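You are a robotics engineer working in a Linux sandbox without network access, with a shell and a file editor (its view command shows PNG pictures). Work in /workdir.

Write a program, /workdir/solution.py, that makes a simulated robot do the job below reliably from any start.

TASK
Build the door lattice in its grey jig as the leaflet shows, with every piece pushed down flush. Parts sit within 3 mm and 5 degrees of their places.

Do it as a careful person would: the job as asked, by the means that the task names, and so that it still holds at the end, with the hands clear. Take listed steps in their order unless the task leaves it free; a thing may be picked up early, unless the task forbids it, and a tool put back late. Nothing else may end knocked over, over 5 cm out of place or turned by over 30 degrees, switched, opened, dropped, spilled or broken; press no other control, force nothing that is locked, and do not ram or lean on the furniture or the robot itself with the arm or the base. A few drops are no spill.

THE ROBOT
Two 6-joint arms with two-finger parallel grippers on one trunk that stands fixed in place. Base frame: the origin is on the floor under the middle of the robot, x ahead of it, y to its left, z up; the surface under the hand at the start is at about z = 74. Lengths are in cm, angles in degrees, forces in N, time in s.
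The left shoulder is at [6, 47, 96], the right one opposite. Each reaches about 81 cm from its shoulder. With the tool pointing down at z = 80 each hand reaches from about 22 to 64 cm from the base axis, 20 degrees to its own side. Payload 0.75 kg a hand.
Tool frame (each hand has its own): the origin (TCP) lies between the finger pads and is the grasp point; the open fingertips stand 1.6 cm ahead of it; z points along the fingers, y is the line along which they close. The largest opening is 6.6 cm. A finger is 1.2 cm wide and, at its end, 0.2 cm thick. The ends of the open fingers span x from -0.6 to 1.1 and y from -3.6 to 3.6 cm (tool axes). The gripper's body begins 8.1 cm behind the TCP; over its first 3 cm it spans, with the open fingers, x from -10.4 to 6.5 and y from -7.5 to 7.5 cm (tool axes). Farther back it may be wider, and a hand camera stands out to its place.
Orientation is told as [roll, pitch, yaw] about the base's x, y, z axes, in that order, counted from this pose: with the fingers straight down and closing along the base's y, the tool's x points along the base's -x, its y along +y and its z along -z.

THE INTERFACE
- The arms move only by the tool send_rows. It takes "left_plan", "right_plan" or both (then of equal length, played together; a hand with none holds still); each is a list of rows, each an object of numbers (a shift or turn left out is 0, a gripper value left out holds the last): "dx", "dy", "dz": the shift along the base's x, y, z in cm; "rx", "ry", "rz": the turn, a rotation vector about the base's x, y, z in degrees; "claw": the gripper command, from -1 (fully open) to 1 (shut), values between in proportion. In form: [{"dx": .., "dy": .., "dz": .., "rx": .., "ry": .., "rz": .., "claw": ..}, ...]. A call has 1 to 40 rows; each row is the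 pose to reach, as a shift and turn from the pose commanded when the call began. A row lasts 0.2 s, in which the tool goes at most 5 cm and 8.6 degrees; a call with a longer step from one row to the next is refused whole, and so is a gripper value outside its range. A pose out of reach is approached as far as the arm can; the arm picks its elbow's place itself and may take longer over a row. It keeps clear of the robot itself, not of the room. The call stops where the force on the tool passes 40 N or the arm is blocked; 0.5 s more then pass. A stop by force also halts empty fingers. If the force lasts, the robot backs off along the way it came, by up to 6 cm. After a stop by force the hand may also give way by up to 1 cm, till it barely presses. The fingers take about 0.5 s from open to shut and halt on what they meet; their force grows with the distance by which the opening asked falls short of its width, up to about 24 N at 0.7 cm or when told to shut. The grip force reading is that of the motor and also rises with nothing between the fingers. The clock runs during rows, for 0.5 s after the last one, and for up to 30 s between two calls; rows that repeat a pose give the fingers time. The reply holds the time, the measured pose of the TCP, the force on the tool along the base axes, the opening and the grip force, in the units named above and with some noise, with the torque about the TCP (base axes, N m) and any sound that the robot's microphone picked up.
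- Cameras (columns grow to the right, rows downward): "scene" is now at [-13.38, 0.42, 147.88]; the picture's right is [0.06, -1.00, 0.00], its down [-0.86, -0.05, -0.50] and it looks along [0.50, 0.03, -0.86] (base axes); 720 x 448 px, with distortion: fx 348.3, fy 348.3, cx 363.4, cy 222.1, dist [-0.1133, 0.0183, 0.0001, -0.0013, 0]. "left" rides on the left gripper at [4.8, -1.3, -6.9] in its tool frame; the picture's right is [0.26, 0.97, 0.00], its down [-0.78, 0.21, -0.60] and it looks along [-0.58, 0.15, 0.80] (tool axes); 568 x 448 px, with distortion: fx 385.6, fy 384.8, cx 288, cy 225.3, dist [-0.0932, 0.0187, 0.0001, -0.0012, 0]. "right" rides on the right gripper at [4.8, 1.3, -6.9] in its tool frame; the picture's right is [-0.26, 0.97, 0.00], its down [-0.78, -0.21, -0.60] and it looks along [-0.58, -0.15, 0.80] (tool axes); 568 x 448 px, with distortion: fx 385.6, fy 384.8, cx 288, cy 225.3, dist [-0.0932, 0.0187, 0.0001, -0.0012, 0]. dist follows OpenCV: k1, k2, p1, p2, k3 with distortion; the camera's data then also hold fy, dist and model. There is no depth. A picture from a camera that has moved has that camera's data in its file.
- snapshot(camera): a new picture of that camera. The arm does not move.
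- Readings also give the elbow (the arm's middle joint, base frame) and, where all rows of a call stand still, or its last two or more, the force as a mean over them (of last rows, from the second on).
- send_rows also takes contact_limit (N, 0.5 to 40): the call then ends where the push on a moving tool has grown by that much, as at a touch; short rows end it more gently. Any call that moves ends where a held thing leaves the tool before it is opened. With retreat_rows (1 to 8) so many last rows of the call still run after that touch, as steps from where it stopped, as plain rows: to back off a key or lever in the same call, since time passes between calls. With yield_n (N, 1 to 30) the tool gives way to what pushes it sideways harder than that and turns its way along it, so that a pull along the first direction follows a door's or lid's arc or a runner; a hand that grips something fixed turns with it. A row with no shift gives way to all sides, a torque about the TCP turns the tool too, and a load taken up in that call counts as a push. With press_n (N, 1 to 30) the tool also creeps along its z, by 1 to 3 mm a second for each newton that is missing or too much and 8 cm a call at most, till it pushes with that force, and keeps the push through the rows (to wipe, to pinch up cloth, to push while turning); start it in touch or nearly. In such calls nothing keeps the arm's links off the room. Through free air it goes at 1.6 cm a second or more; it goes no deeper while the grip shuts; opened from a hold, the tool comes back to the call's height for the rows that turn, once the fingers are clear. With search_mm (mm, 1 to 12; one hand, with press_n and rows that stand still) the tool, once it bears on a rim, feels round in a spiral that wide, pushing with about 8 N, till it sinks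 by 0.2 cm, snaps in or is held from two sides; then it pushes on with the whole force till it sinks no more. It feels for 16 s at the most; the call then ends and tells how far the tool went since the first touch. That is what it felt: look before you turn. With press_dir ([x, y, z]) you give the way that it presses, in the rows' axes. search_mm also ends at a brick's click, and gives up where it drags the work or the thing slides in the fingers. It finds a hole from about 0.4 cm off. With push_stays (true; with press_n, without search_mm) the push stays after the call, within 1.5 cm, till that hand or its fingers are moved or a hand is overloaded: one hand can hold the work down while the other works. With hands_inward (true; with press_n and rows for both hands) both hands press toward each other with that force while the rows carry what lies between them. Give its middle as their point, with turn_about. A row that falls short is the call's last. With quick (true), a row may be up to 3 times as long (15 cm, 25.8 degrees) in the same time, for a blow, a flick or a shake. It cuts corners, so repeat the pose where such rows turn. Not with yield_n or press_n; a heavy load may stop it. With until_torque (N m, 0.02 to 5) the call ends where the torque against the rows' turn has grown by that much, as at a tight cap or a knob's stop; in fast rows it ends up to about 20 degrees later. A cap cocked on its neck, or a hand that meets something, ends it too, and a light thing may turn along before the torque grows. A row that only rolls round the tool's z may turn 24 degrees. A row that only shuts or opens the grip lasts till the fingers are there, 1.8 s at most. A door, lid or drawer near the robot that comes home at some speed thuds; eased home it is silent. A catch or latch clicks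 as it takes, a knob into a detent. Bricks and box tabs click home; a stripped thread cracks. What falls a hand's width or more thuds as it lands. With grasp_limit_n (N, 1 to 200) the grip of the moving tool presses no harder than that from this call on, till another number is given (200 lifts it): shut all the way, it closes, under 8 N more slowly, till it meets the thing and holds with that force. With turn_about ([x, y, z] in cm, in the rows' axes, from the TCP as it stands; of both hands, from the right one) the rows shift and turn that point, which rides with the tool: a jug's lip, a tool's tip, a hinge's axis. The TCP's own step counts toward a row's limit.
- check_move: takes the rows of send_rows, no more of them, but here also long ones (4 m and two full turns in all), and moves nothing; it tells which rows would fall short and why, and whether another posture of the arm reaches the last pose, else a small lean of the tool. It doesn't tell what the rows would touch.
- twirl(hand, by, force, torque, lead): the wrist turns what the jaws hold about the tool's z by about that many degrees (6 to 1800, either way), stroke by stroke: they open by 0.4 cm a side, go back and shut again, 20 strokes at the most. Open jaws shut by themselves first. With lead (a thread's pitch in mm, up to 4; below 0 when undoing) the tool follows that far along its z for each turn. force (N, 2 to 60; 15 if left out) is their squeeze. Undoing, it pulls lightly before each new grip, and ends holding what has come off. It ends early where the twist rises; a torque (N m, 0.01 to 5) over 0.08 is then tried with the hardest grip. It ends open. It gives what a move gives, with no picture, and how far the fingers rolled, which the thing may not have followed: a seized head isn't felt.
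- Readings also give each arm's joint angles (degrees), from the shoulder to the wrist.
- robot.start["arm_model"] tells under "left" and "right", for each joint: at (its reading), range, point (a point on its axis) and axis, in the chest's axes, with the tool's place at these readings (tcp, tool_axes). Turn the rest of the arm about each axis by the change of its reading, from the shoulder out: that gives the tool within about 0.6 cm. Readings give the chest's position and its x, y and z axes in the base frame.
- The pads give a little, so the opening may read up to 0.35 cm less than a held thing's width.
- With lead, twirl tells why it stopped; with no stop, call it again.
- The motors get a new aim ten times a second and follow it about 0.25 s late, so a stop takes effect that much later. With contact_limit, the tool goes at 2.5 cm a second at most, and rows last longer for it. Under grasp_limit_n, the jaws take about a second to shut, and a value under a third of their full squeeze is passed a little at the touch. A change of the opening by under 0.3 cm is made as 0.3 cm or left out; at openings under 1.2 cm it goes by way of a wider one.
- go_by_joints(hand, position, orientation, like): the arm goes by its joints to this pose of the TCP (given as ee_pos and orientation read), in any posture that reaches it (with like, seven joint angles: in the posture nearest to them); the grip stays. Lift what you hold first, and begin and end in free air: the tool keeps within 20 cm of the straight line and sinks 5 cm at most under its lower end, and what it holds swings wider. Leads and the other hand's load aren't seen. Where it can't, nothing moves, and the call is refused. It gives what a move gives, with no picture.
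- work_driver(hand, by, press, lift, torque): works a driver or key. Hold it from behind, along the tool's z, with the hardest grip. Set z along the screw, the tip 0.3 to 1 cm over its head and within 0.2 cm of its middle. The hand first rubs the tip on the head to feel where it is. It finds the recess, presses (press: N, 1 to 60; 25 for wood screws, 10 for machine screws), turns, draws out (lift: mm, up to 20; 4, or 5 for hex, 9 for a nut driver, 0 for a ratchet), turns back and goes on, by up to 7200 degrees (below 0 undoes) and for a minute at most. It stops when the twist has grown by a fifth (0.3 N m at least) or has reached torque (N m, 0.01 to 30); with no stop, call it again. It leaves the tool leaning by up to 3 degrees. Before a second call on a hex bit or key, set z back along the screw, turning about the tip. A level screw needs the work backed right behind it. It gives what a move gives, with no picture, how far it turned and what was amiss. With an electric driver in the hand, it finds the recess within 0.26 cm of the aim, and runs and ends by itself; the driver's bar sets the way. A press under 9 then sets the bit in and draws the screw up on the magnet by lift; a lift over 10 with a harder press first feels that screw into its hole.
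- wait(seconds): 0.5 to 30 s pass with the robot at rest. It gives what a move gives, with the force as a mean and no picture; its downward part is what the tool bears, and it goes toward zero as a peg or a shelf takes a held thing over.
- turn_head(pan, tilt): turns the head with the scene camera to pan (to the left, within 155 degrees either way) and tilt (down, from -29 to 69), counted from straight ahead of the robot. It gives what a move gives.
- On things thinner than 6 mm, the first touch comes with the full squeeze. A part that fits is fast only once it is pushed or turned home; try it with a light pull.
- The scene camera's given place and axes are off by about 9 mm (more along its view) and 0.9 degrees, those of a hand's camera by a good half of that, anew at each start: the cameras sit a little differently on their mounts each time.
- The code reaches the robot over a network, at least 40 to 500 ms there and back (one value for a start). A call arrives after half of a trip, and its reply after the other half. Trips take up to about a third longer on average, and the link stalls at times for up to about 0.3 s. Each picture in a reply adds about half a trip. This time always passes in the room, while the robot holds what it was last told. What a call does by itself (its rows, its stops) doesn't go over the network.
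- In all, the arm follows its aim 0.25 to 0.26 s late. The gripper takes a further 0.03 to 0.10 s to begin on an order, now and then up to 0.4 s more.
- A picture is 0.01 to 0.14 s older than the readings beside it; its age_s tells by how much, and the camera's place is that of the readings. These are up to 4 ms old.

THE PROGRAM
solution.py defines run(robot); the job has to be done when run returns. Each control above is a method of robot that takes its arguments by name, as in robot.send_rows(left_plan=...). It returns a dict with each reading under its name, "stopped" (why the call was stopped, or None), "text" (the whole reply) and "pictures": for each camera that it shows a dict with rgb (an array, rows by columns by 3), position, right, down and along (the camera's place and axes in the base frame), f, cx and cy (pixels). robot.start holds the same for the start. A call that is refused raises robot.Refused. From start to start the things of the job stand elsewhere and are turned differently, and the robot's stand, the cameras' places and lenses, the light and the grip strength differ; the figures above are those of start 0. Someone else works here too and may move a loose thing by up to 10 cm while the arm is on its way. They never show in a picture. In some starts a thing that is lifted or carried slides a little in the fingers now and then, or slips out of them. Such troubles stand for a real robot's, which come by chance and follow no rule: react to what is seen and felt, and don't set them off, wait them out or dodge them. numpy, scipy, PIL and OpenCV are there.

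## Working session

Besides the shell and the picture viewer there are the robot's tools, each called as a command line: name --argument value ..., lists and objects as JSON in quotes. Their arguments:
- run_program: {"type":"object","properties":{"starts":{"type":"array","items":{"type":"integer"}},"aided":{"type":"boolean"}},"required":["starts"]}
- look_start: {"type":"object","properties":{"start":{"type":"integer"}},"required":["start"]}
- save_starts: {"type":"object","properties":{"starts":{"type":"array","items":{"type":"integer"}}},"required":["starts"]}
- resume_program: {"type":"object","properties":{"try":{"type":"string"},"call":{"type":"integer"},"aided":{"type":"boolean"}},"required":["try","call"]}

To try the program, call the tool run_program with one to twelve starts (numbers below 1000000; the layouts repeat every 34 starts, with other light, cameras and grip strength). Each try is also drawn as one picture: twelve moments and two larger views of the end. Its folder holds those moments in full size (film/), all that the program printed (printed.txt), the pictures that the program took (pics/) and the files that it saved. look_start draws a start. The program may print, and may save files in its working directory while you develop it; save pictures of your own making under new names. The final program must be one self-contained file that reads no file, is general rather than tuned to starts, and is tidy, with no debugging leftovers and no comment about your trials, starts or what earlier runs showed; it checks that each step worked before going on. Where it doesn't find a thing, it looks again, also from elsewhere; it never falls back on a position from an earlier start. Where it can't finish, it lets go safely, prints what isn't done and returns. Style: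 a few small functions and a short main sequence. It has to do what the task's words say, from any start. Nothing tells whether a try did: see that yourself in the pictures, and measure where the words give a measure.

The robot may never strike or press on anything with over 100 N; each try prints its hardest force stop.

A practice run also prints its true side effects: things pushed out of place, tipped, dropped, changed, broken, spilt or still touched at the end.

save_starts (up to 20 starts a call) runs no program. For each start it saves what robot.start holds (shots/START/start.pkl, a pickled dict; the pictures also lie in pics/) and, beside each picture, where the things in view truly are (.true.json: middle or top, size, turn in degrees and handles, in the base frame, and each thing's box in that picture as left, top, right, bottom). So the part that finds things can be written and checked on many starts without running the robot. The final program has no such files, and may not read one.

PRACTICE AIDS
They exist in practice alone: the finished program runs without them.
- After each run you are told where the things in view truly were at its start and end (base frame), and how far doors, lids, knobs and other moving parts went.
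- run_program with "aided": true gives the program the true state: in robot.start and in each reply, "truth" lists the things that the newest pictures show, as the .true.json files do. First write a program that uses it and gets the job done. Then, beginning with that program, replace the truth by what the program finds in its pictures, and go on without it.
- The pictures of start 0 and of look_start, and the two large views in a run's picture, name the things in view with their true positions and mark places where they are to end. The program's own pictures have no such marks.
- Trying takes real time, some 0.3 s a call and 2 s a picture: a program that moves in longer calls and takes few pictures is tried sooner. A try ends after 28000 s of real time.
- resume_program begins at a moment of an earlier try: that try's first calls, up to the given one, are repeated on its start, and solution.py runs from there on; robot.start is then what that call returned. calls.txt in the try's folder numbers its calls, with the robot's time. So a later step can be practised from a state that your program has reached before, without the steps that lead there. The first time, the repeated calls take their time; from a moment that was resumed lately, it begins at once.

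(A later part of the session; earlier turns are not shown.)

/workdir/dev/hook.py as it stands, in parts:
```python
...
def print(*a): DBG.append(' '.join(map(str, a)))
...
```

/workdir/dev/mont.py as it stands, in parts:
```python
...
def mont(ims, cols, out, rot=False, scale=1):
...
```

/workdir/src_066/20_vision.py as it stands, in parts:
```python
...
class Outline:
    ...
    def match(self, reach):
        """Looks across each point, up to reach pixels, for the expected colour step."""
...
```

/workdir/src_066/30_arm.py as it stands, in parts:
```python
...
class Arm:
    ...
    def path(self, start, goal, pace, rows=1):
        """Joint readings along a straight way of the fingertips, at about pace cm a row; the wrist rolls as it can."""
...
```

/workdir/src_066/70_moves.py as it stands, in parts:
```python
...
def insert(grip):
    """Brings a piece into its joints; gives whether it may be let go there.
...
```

```bash
cd /workdir; ls runs/067_start20/pics | wc -l; ls runs/067_start20/pics | tr '\n' ' '; cut -c1-150 runs/067_start20/calls.txt | sed -n 50,110p
```

```text
108
000_left.json 000_left.png 000_right.json 000_right.png 000_scene.json 000_scene.png 005_scene.json 005_scene.png 009_left.json 009_left.png 011_left.json 011_left.png 013_left.json 013_left.png 016_left.json 016_left.png 019_left.json 019_left.png 021_left.json 021_left.png 024_left.json 024_left.png 027_left.json 027_left.png 029_left.json 029_left.png 046_right.json 046_right.png 048_right.json 048_right.png 050_right.json 050_right.png 053_right.json 053_right.png 056_right.json 056_right.png 059_right.json 059_right.png 061_right.json 061_right.png 064_right.json 064_right.png 066_right.json 066_right.png 082_left.json 082_left.png 094_right.json 094_right.png 096_left.json 096_left.png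 109_right.json 109_right.png 122_left.json 122_left.png 124_right.json 124_right.png 144_left.json 144_left.png 146_right.json 146_right.png 149_left.json 149_left.png 151_right.json 151_right.png 153_left.json 153_left.png 155_right.json 155_right.png 168_left.json 168_left.png 170_right.json 170_right.png 172_left.json 172_left.png 174_right.json 174_right.png 187_left.json 187_left.png 189_right.json 189_right.png 201_left.json 201_left.png 203_right.json 203_right.png 217_left.json 217_left.png 219_right.json 219_right.png 234_left.json 234_left.png 236_right.json 236_right.png 248_left.json 248_left.png 251_right.json 251_right.png 263_left.json 263_left.png 265_right.json 265_right.png 280_left.json 280_left.png 282_right.json 282_right.png 295_left.json 295_left.png 297_right.json 297_right.png 50 88.6 s snapshot
51 91.3 s send_rows
52 91.7 s snapshot
53 97.3 s send_rows
54 98.3 s send_rows
55 99.4 s send_rows
56 100.4 s send_rows
57 101.4 s send_rows
58 102.5 s send_rows
59 103.5 s send_rows
60 104.5 s send_rows
61 105.6 s send_rows
62 110.2 s send_rows
63 112.7 s send_rows
64 113.9 s send_rows
65 114.2 s snapshot
66 117.7 s send_rows
67 119.7 s send_rows
68 122.1 s send_rows
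69 124.2 s send_rows
70 125.8 s send_rows
71 130.8 s send_rows
72 133.7 s send_rows
73 134.9 s send_rows
74 135.2 s snapshot
75 136.7 s send_rows
76 137.0 s snapshot
77 143.9 s send_rows
78 145.6 s send_rows
79 148.2 s send_rows
80 150.2 s send_rows
81 151.8 s send_rows
82 154.2 s send_rows
83 158.5 s send_rows
84 160.1 s send_rows
85 161.3 s send_rows
86 161.7 s snapshot
87 165.9 s send_rows
88 168.1 s send_rows
89 170.5 s send_rows
90 172.3 s send_rows
91 174.6 s send_rows
92 176.6 s send_rows
93 178.2 s send_rows
94 183.4 s send_rows
95 186.4 s send_rows
96 187.7 s send_rows
97 188.0 s snapshot
98 189.4 s send_rows
99 189.8 s snapshot
100 193.6 s send_rows
101 195.8 s send_rows
102 199.1 s send_rows
103 208.0 s send_rows
104 211.8 s send_rows
105 213.7 s send_rows
106 219.1 s send_rows
107 223.4 s send_rows
108 227.7 s send_rows
109 231.9 s send_rows
110 233.5 s send_rows
```

View /workdir/runs/067_start20/film.png

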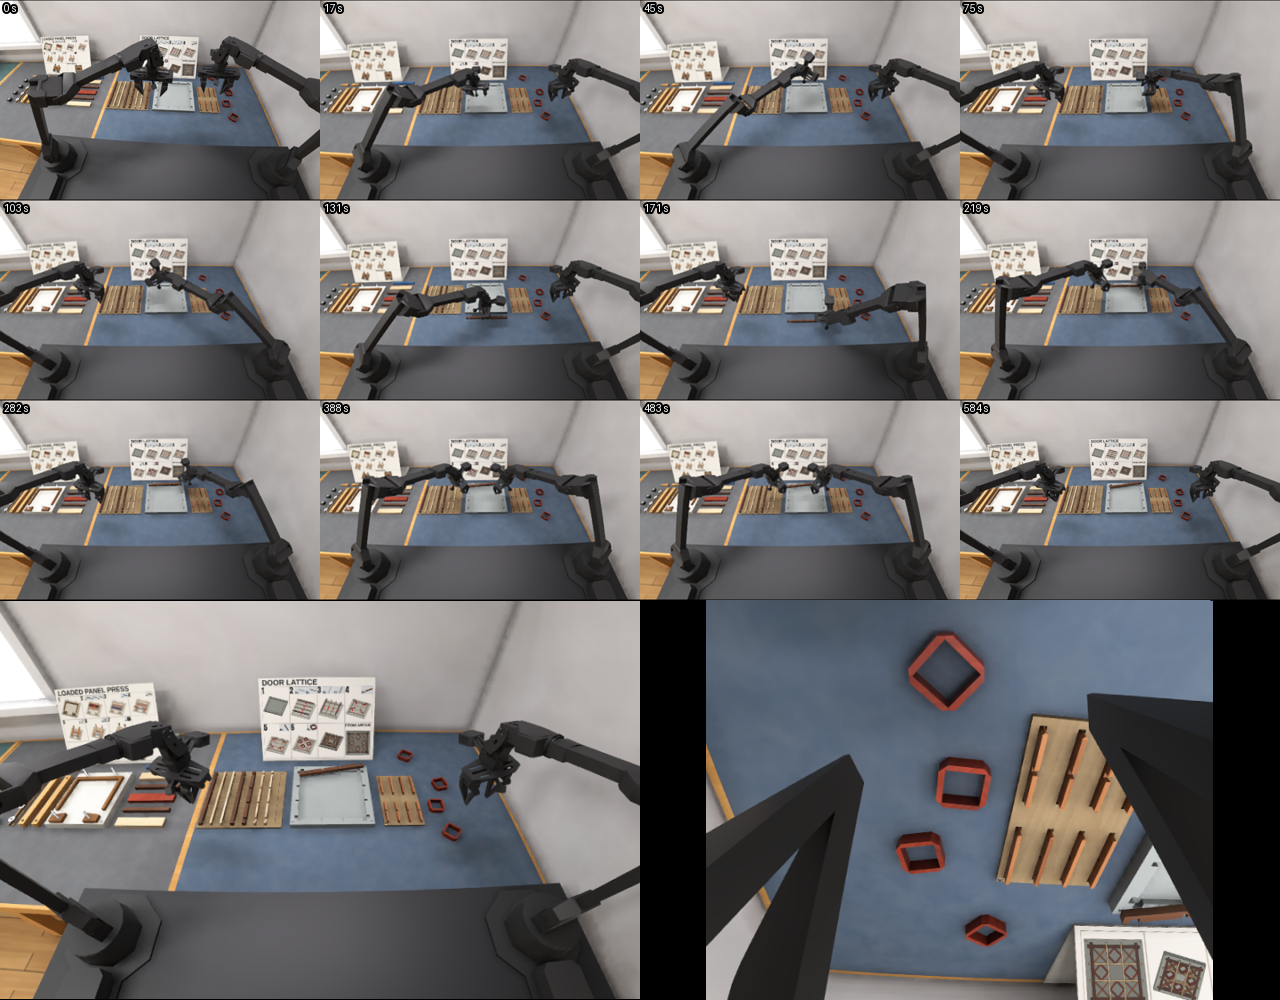

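```bash
cd /workdir && cut -c1-150 runs/067_start20/calls.txt | sed -n 110,118p; python3 - <<'EOF'
import sys,cv2
sys.path.insert(0,'dev')
from mont import mont
ims=[]
for n in '122_left 124_right 144_left 146_right 170_right 189_right 203_right 219_right 236_right 251_right 265_right 297_right'.split():
    im=cv2.imread(f'runs/067_start20/pics/{n}.png')[::-1,::-1].copy(); cv2.putText(im,n,(5,22),0,0.7,(0,255,255),2); ims.append(im)
mont(ims,4,'tmp/s.png')
EOF
python3 - <<'EOF'
import re,glob
import numpy as np
for d in sorted(glob.glob('/workdir/runs/06[1236]_*'))+sorted(glob.glob('/workdir/runs/059_*')):
    L=open(d+'/dbg.txt').read().split('\n'); on=False; out=''
    for l in L:
        b=re.findall(r'\[([^\]]*)\]',l)
        if re.match(r'bar 1 \w+ \(0, 11.3',l): on=True; out+=' |'+l.split(')')[0][-2:]
        elif re.match(r'bar \d|POINT bar 1 done',l): on=False
        if on and l.startswith('      go'): v=np.array(b[-1].split(),float); out+=' (%.1f,%.1f,%.1f r%.0f p%.1f y%.1f)'%tuple(v)
        if on and l.startswith('    measure') and '(' in out.split('|')[-1]: out+=' M'+l.split()[3]; on=False
    print(d[-12:].replace('start',''),out.replace('0.','.')[:300])
EOF
```

```text
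110 233.5 s send_rows
111 235.8 s send_rows
112 238.6 s send_rows
113 240.0 s send_rows
114 241.3 s send_rows
115 241.6 s snapshot
116 243.1 s send_rows
117 243.4 s snapshot
118 248.1 s send_rows
061_116  |34 (.4,.1,.3 r-1 p-3.2 y.0) (-.1,.2,.9 r-0 p-2.8 y.2) (-.0,.3,.0 r-0 p-.5 y-.1) M.99
061_136  |34 (.5,-.2,1.3 r0 p-3.4 y-.1) (.2,-.7,.6 r0 p-3.1 y-.1) (-.1,-.1,.7 r1 p-.8 y-.1) (-.5,-.2,.7 r0 p-.6 y-.2) (-.5,-.2,.7 r1 p-.7 y-.0) (.1,.1,.2 r1 p-.5 y-.5) M.96
061_141  |34 (.4,.1,.5 r0 p-3.5 y-.3) (-.0,.1,.5 r0 p-3.5 y-.4) (.1,.3,.1 r0 p-.8 y-.7) (.1,.3,.1 r0 p-.9 y-.8) (.1,.3,.1 r0 p-.9 y-.8) (.0,.3,.2 r0 p-.8 y-.8) M.94
061_142  |38 (.5,-.1,1.1 r0 p-3.3 y-.2) (.1,-.4,.6 r0 p-3.1 y-.4) (-.5,-.2,.7 r1 p-.8 y.1) (.0,.1,.4 r0 p-.8 y-.5) (-.0,-.1,.1 r0 p-.8 y-.4) (.0,-.0,.1 r0 p-.9 y-.3) M.94
061_145  |38 (.5,.1,.8 r-0 p-3.4 y-.4) (-.1,.1,.6 r0 p-3.5 y-.1) (.0,.3,.3 r0 p-.8 y-.6) (.0,.2,.1 r0 p-.9 y-.6) M.99
061_146  |34 (.3,.0,.5 r0 p-3.5 y-.3) (.3,-.3,.2 r-0 p-3.5 y-.3) (-.1,.2,.5 r0 p-.7 y-.4) (.1,.1,.0 r0 p-.9 y-.4) M.97
061_147  |38 (.5,.0,.6 r-0 p-3.5 y-.3) (.2,-.3,.4 r0 p-3.2 y-.4) (-.0,-.0,.1 r0 p-.6 y-.3) M.98
061_148  |34 (.5,.0,.6 r0 p-3.5 y-.1) (.1,-.1,.7 r0 p-3.0 y-.2) (-.1,.1,.2 r0 p-.6 y-.3) (-.0,.1,.1 r-0 p-.8 y-.5) (-.0,.1,.1 r-0 p-.8 y-.4) M.98
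061_149  |34 (.2,.0,1.1 r0 p-3.0 y.2) (.2,-.1,.6 r0 p-3.2 y-.1) (.0,.2,-.0 r0 p-.6 y-.4) M.99
061_150  |34 |38 (.4,.1,.7 r-0 p-3.4 y-.4) (-.1,.1,.6 r0 p-3.2 y.0) (-.1,-.0,.1 r-0 p-.7 y-.1) M.97
061_151  |38 (.4,.1,.6 r0 p-3.4 y-.3) (-.1,.1,.5 r-0 p-3.3 y-.3) (-.0,.2,-.0 r0 p-1.0 y-.4) M.96
061_152  |34 (.3,-.0,1.1 r-0 p-3.2 y-.2) (-.1,-.1,.7 r-0 p-3.1 y-.6) (-.1,-.0,.6 r0 p-.7 y-.0) (.1,.1,.1 r0 p-.7 y-.3) M.98
062_146  |34 (.3,-.2,1.5 r0 p-3.0 y-.0) (.5,-.6,.3 r0 p-3.4 y-.2) (-.0,-.2,.1 r-0 p-1.1 y-.2) (.1,-.2,.1 r0 p-.7 y-.3) (-.1,-.3,.1 r-0 p-.8 y-.4) (-.1,-.3,.1 r-0 p-.7 y-.1) M.98
062_147  |38 (.6,-.1,.3 r-0 p-3.5 y-.4) (.2,-.2,.6 r0 p-3.0 y-.2) (.0,.0,.2 r0 p-.7 y-.4) (-.1,.1,.3 r0 p-.7 y-.4) (-.1,-.0,.1 r0 p-.7 y-.3) M.98
062_153  |34 (.2,.2,1.5 r1 p-3.3 y.1) (.0,-.3,.3 r0 p-3.4 y-.1) (-.0,.2,.1 r-0 p-.7 y-.5) (.0,.1,-.0 r-0 p-1.1 y-.6) M.96
062_154  |34 |38 (.5,.0,.7 r0 p-3.2 y-.1) (-.0,.2,.5 r0 p-3.5 y-.2) (-.0,.2,.1 r-0 p-1.0 y-.4) (-.0,.2,.1 r-0 p-1.0 y-.6) (-.0,.2,.2 r-0 p-.6 y-.4) (-.0,.1,.2 r-0 p-.7 y-.5) M.99
062_155  |34 (.3,.2,.6 r0 p-3.4 y-.5) (.1,.1,.6 r0 p-3.3 y-.3) (-.0,.3,.1 r-0 p-.8 y-.7) M.96
062_170  |34 (.9,-.5,1.0 r0 p-3.6 y-.0) (.9,-.5,.5 r-0 p-3.6 y-.5) (.9,.3,.7 r1 p-1.2 y-.8) (.1,-.2,.8 r1 p-.7 y-.3) (.1,-.2,.6 r1 p-.3 y-.3) (.1,-.3,.4 r1 p-.6 y-.3) M.98
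062_171  |34 (.3,.1,.6 r0 p-3.5 y-.2) (.0,.0,.7 r-0 p-3.3 y-.3) (.0,.2,.2 r-0 p-.7 y-.5) (.0,.2,.1 r-0 p-1.0 y-.7) M.97
062_172  |38 |41 (.4,.1,.6 r0 p-3.4 y-.5) (-.1,.1,.5 r0 p-3.3 y-.5) (-.0,.2,.2 r0 p-.5 y-.4) (-.0,.2,.1 r0 p-1.0 y-.5) (.0,.2,.1 r-0 p-.8 y-.5) M.98 |38 (.4,.0,.7 r-0 p-3.3 y-.2) (-.1,.0,.4 r-0 p-3.6 y-.1) (-.0,.2,.2 r0 p-.8 y-.5) (-.0,.1,.1 r-0 p-1.1 y-.2) (-.0,.1,.2 r0 p-.8 y-.6) (-.1,.1,.2 r0 p-.8 y-.2) 
063_147  |38 (.2,.2,.4 r0 p-3.4 y-.2) (-.0,.1,.4 r-0 p-3.4 y.0) (-.1,.4,.2 r-0 p-.7 y-.3) (-.1,.3,.1 r-0 p-.6 y-.3) M.98
063_172  |38 (.5,-.2,.6 r-0 p-3.5 y-.2) (.3,-.2,.6 r-0 p-3.4 y-.2) (.1,.0,.0 r0 p-.6 y-.3) M.96
063_173  |34 (.3,-.1,.5 r0 p-3.4 y-.2) (-.0,-.1,.5 r0 p-3.5 y-.2) (.0,.2,.1 r0 p-.9 y-.6) (-.0,.2,.1 r0 p-.9 y-.4) (-.0,.1,.0 r0 p-1.0 y-.4) M.98
063_174  |34 (.6,-.6,1.0 r-0 p-3.3 y-.1) (.2,-.7,.3 r0 p-3.0 y-.2) (-.3,-.2,.7 r0 p-.7 y-.1) (-.4,-.4,.7 r0 p-.6 y-.1) (-.4,-.3,.7 r1 p-.6 y-.0) (-.4,-.3,.7 r1 p-.6 y.1) M.68 |38 (.3,.1,.6 r0 p-3.3 y-.2) (-.1,.1,.6 r-0 p-3.5 y-.2) (-.0,.2,.2 r0 p-.6 y-.5) (-.0,.2,.1 r0 p-.7 y-.5) M.95
063_175  |34 (.3,.1,.6 r0 p-3.3 y-.3) (.0,.0,.7 r0 p-3.4 y-.2) (-.1,.2,.1 r0 p-.8 y-.4) (-.1,.1,-.0 r0 p-.8 y-.4) M.97
063_176  |38 (.5,.0,1.2 r0 p-3.3 y-.3) (.2,-.4,.3 r0 p-3.3 y-.4) (.1,-.0,.4 r0 p-.6 y-.3) (.1,-.1,.2 r0 p-.9 y-.2) (-.1,-.2,.1 r0 p-.6 y-.0) M.98 |41
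063_177  |34 (.4,.1,.7 r0 p-3.5 y-.2) (.0,.2,.6 r0 p-3.4 y-.3) (.0,.2,.2 r-0 p-.8 y-.4) (.0,.3,-.0 r0 p-.9 y-.5) M.98
066_172  |38 (.4,.0,.5 r0 p-3.5 y-.3) (.0,.1,.5 r-0 p-3.5 y-.4) (.1,.3,.1 r0 p-1.0 y-.6) (.0,.2,.2 r0 p-.7 y-.4) (.0,.2,-.0 r-0 p-.8 y-.5) M.97
066_178  |34 (.8,-.3,.8 r0 p-3.3 y-.4) (.9,-.5,.4 r-0 p-3.6 y-.6) (.1,-.2,.8 r1 p-.6 y-.4) (.0,-.3,.8 r1 p-.5 y-.3) (-.2,-.4,.8 r0 p-.6 y.0) (-.0,-.2,.7 r1 p-.7 y-.2) M.33 |38 (.4,-.0,.3 r-1 p-3.6 y.0) (-.0,.1,.3 r-1 p-3.6 y.1) (-.1,.2,-.1 r-0 p-1.0 y-.1) M.92
066_179  |38 (.4,.0,.6 r-0 p-3.5 y.0) (-.1,.1,.6 r0 p-3.4 y-.0) (-.1,.3,.5 r0 p-.6 y-.3) (.0,.3,.1 r0 p-.9 y-.6) M.96
066_180  |34 (.4,-.1,.5 r-0 p-3.6 y.0) (.0,.1,.6 r-0 p-3.7 y-.1) (.0,.3,.2 r0 p-.9 y-.3) (.1,.2,.0 r-0 p-1.0 y-.5) M.96
059_116  |34 (.4,.0,.6 r-0 p-3.4 y-.4) (.1,.0,.6 r-0 p-3.4 y-.1) (.0,.2,.1 r-0 p-.9 y-.5) M.98
059_117  |38 (.3,.1,.5 r0 p-3.5 y-.5) (-.0,.1,.5 r-0 p-3.6 y-.3) (-.0,.2,.1 r0 p-.9 y-.5) (-.0,.1,.1 r0 p-.8 y-.4) (-.0,.1,.0 r0 p-1.1 y-.2) M.98
059_119  |38 (.4,-.1,.6 r0 p-3.5 y-.2) (-.1,-.1,.6 r0 p-3.4 y-.2) (-.0,.2,.1 r0 p-.9 y-.3) (-.0,.2,.2 r0 p-.8 y-.4) (-.0,.2,-.1 r-0 p-1.1 y-.7) M.98
059_136  |34 (.7,-.3,.8 r0 p-3.2 y-.2) (.6,-.5,.3 r0 p-3.2 y-.5) (-.2,-.3,.8 r1 p-.4 y-.2) (-.2,-.3,.8 r1 p-.4 y-.1) (-.1,-.2,.8 r1 p-.6 y.0) (-.3,-.5,.8 r1 p-.4 y.3) M.73 |38 (.5,.1,.5 r-0 p-3.4 y-.1) (-.1,-.0,.6 r-0 p-3.4 y-.2) (.0,.3,.3 r0 p-.9 y-.6) (-.0,.1,.1 r-0 p-.8 y-.4) M.97 |34 |38 |41 |34 |38 |41
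059_137  |38 (.2,.2,1.0 r0 p-3.4 y-.5) (-.0,.1,.5 r0 p-3.4 y-.2) (-.0,.2,-.0 r-0 p-.8 y-.3) M.97
059_138  |38 (.3,.1,.7 r0 p-3.4 y-.2) (-.1,-.1,.9 r0 p-3.2 y-.0) (-.1,.2,.1 r-0 p-.7 y-.5) (-.1,.2,.1 r0 p-.8 y-.5) (-.1,.2,.1 r-0 p-1.0 y-.6) (-.1,.2,.2 r-0 p-.7 y-.5) M.98
059_139  |34 (.3,-.0,.6 r-0 p-3.5 y-.4) (.0,-.1,.4 r-0 p-3.4 y-.4) (-.0,.1,.0 r-0 p-.8 y-.2) M.99
059_140  |34 (.3,-.1,1.1 r0 p-3.1 y-.2) (.3,-.4,.6 r-0 p-3.2 y-.6) (.0,-.0,.2 r-0 p-.9 y-.5) (-.0,-.0,.1 r0 p-.8 y-.4) (-.0,-.0,.0 r0 p-.8 y-.5) M.98
059_141  |34 (.4,.2,.6 r0 p-3.4 y-.8) (-.1,.1,.6 r0 p-3.1 y-.4) (.0,.3,.2 r0 p-.8 y-.7) (.1,.3,.2 r-0 p-.8 y-.6) (-.0,.2,.1 r-0 p-1.0 y-.3) (.0,.2,.1 r-0 p-.8 y-.7) M.95
059_142 
059_143  |34 (.4,.1,.6 r-0 p-3.4 y-.2) (-.0,.1,.6 r-0 p-3.4 y-.4) (-.0,.2,.1 r0 p-.9 y-.4) (-.0,.2,.1 r0 p-.9 y-.5) (-.0,.2,.1 r-0 p-.9 y-.5) (.0,.2,.2 r0 p-.9 y-.4) M.97
059_144  |34 (.3,-.0,.7 r0 p-3.5 y-.2) (-.1,.1,.7 r0 p-3.3 y-.3) (-.0,.2,-.0 r0 p-.9 y-.3) M.99
```

View /workdir/tmp/s.png

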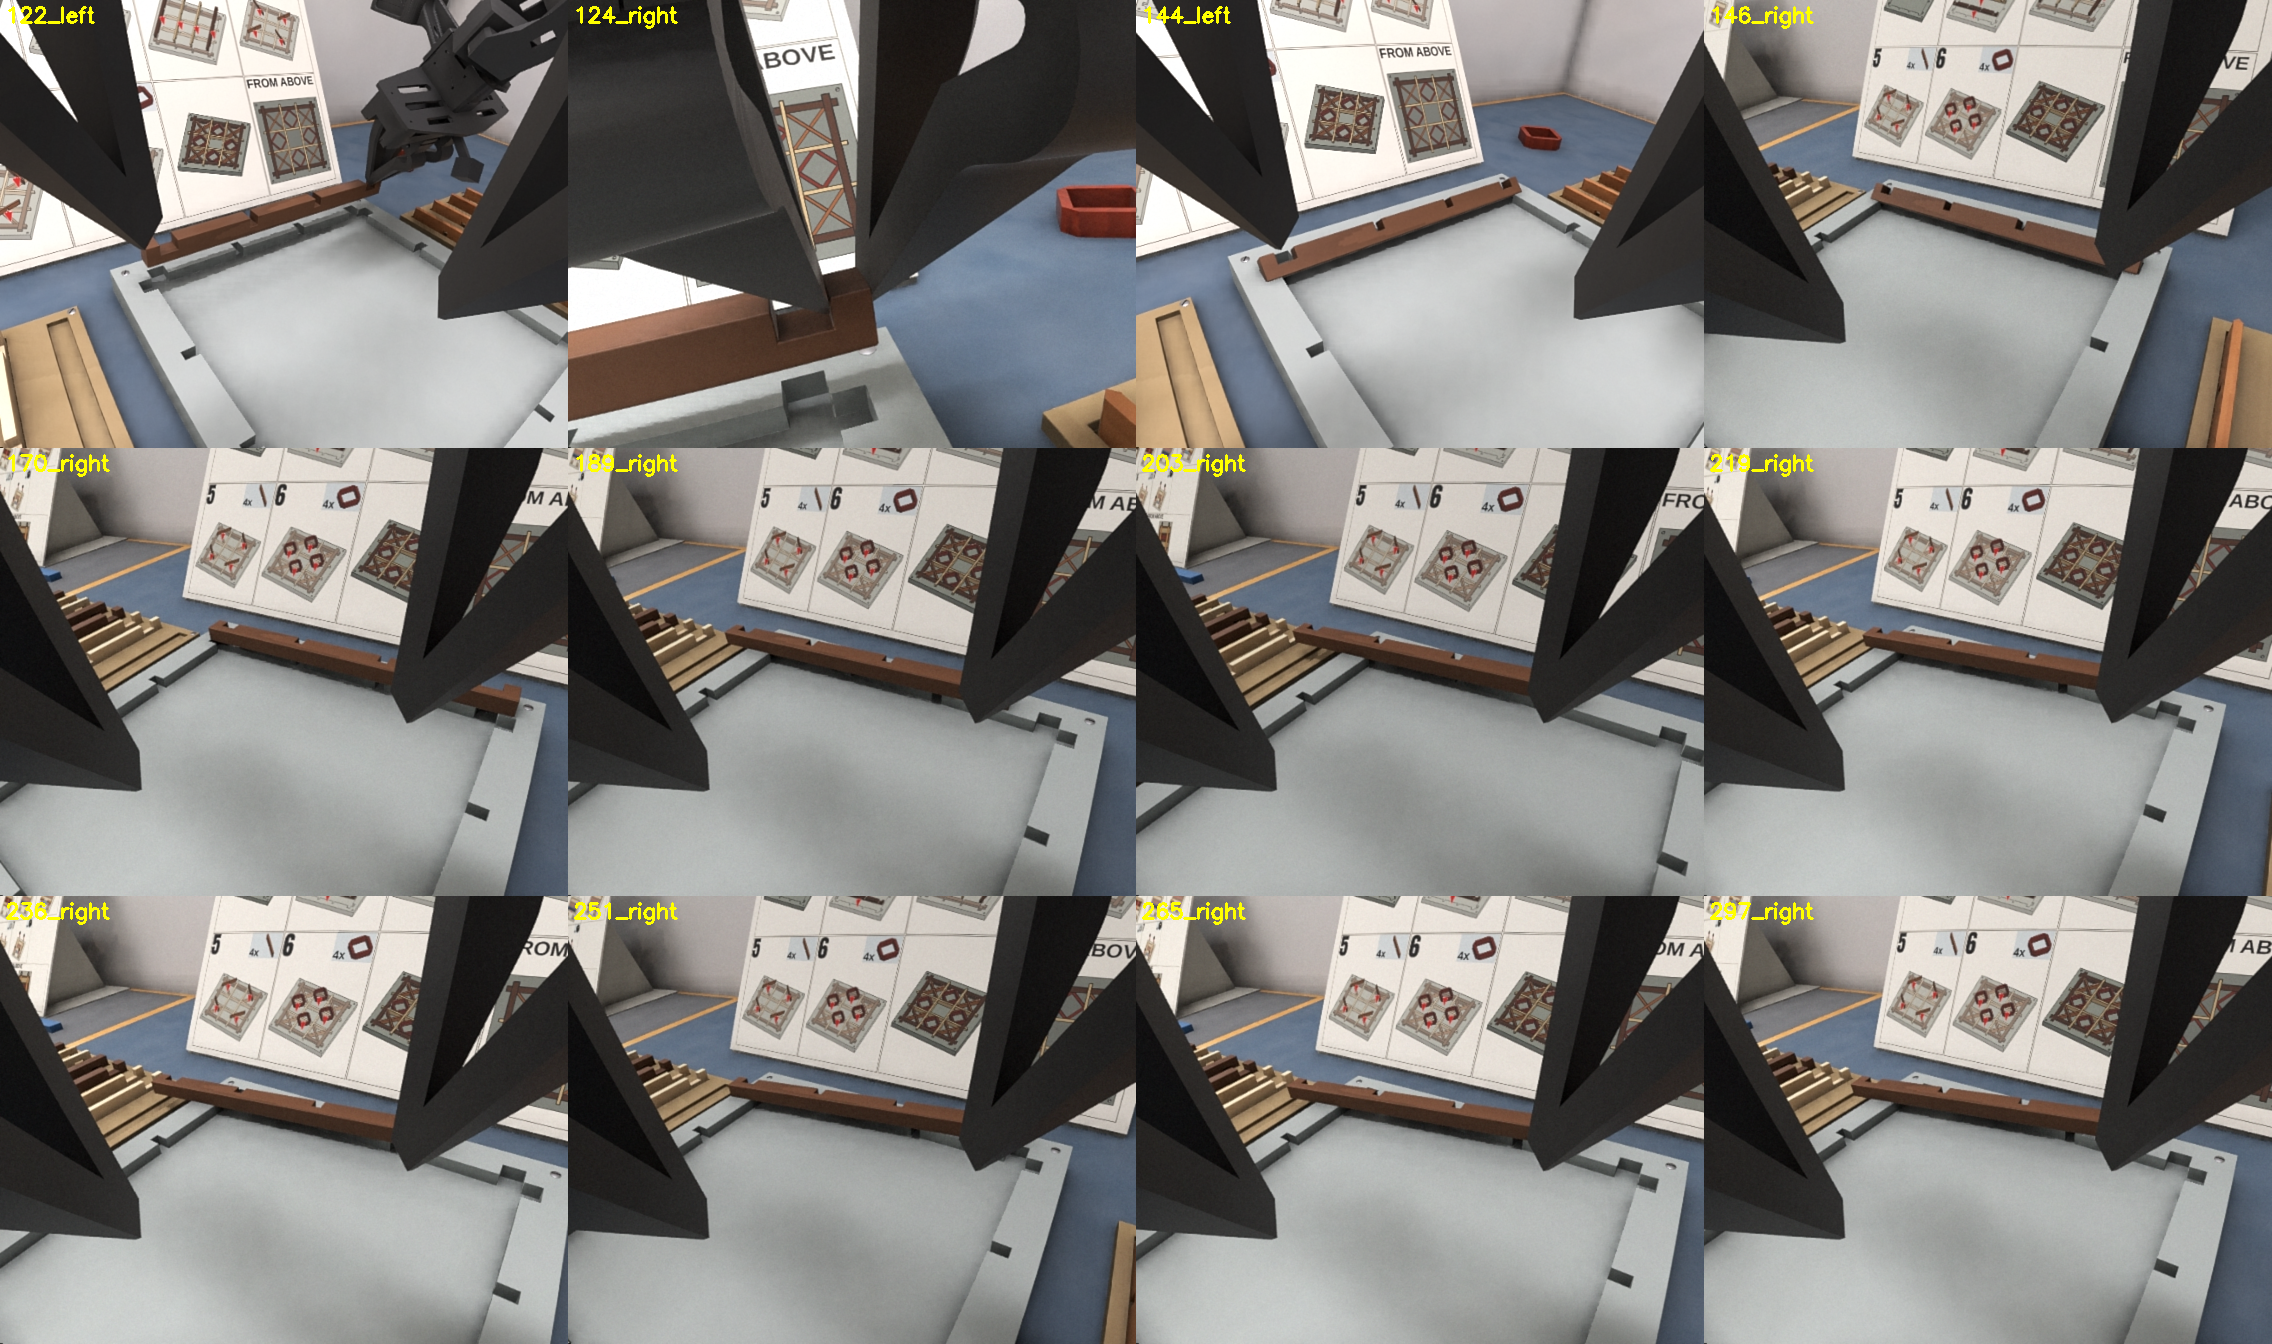

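```bash
cd /workdir; ls; ls runs | tail -15; wc -l src/* solution.py
```

```text
__pycache__
dev
pics
runs
shots
solution.py
src
src_032
src_037
src_040
src_044
src_051
src_052
src_060
src_061
src_062
src_063
src_066
start0
tmp
062_start172
063_start147
063_start172
063_start173
063_start174
063_start175
063_start176
063_start177
064_start176
065_start177
066_start172
066_start178
066_start179
066_start180
067_start20
   292 src/10_geom.py
   288 src/20_vision.py
   237 src/30_arm.py
    91 src/40_survey.py
   151 src/50_holds.py
   161 src/60_bench.py
   499 src/70_moves.py
    85 src/80_main.py
  1777 solution.py
  3581 total
```

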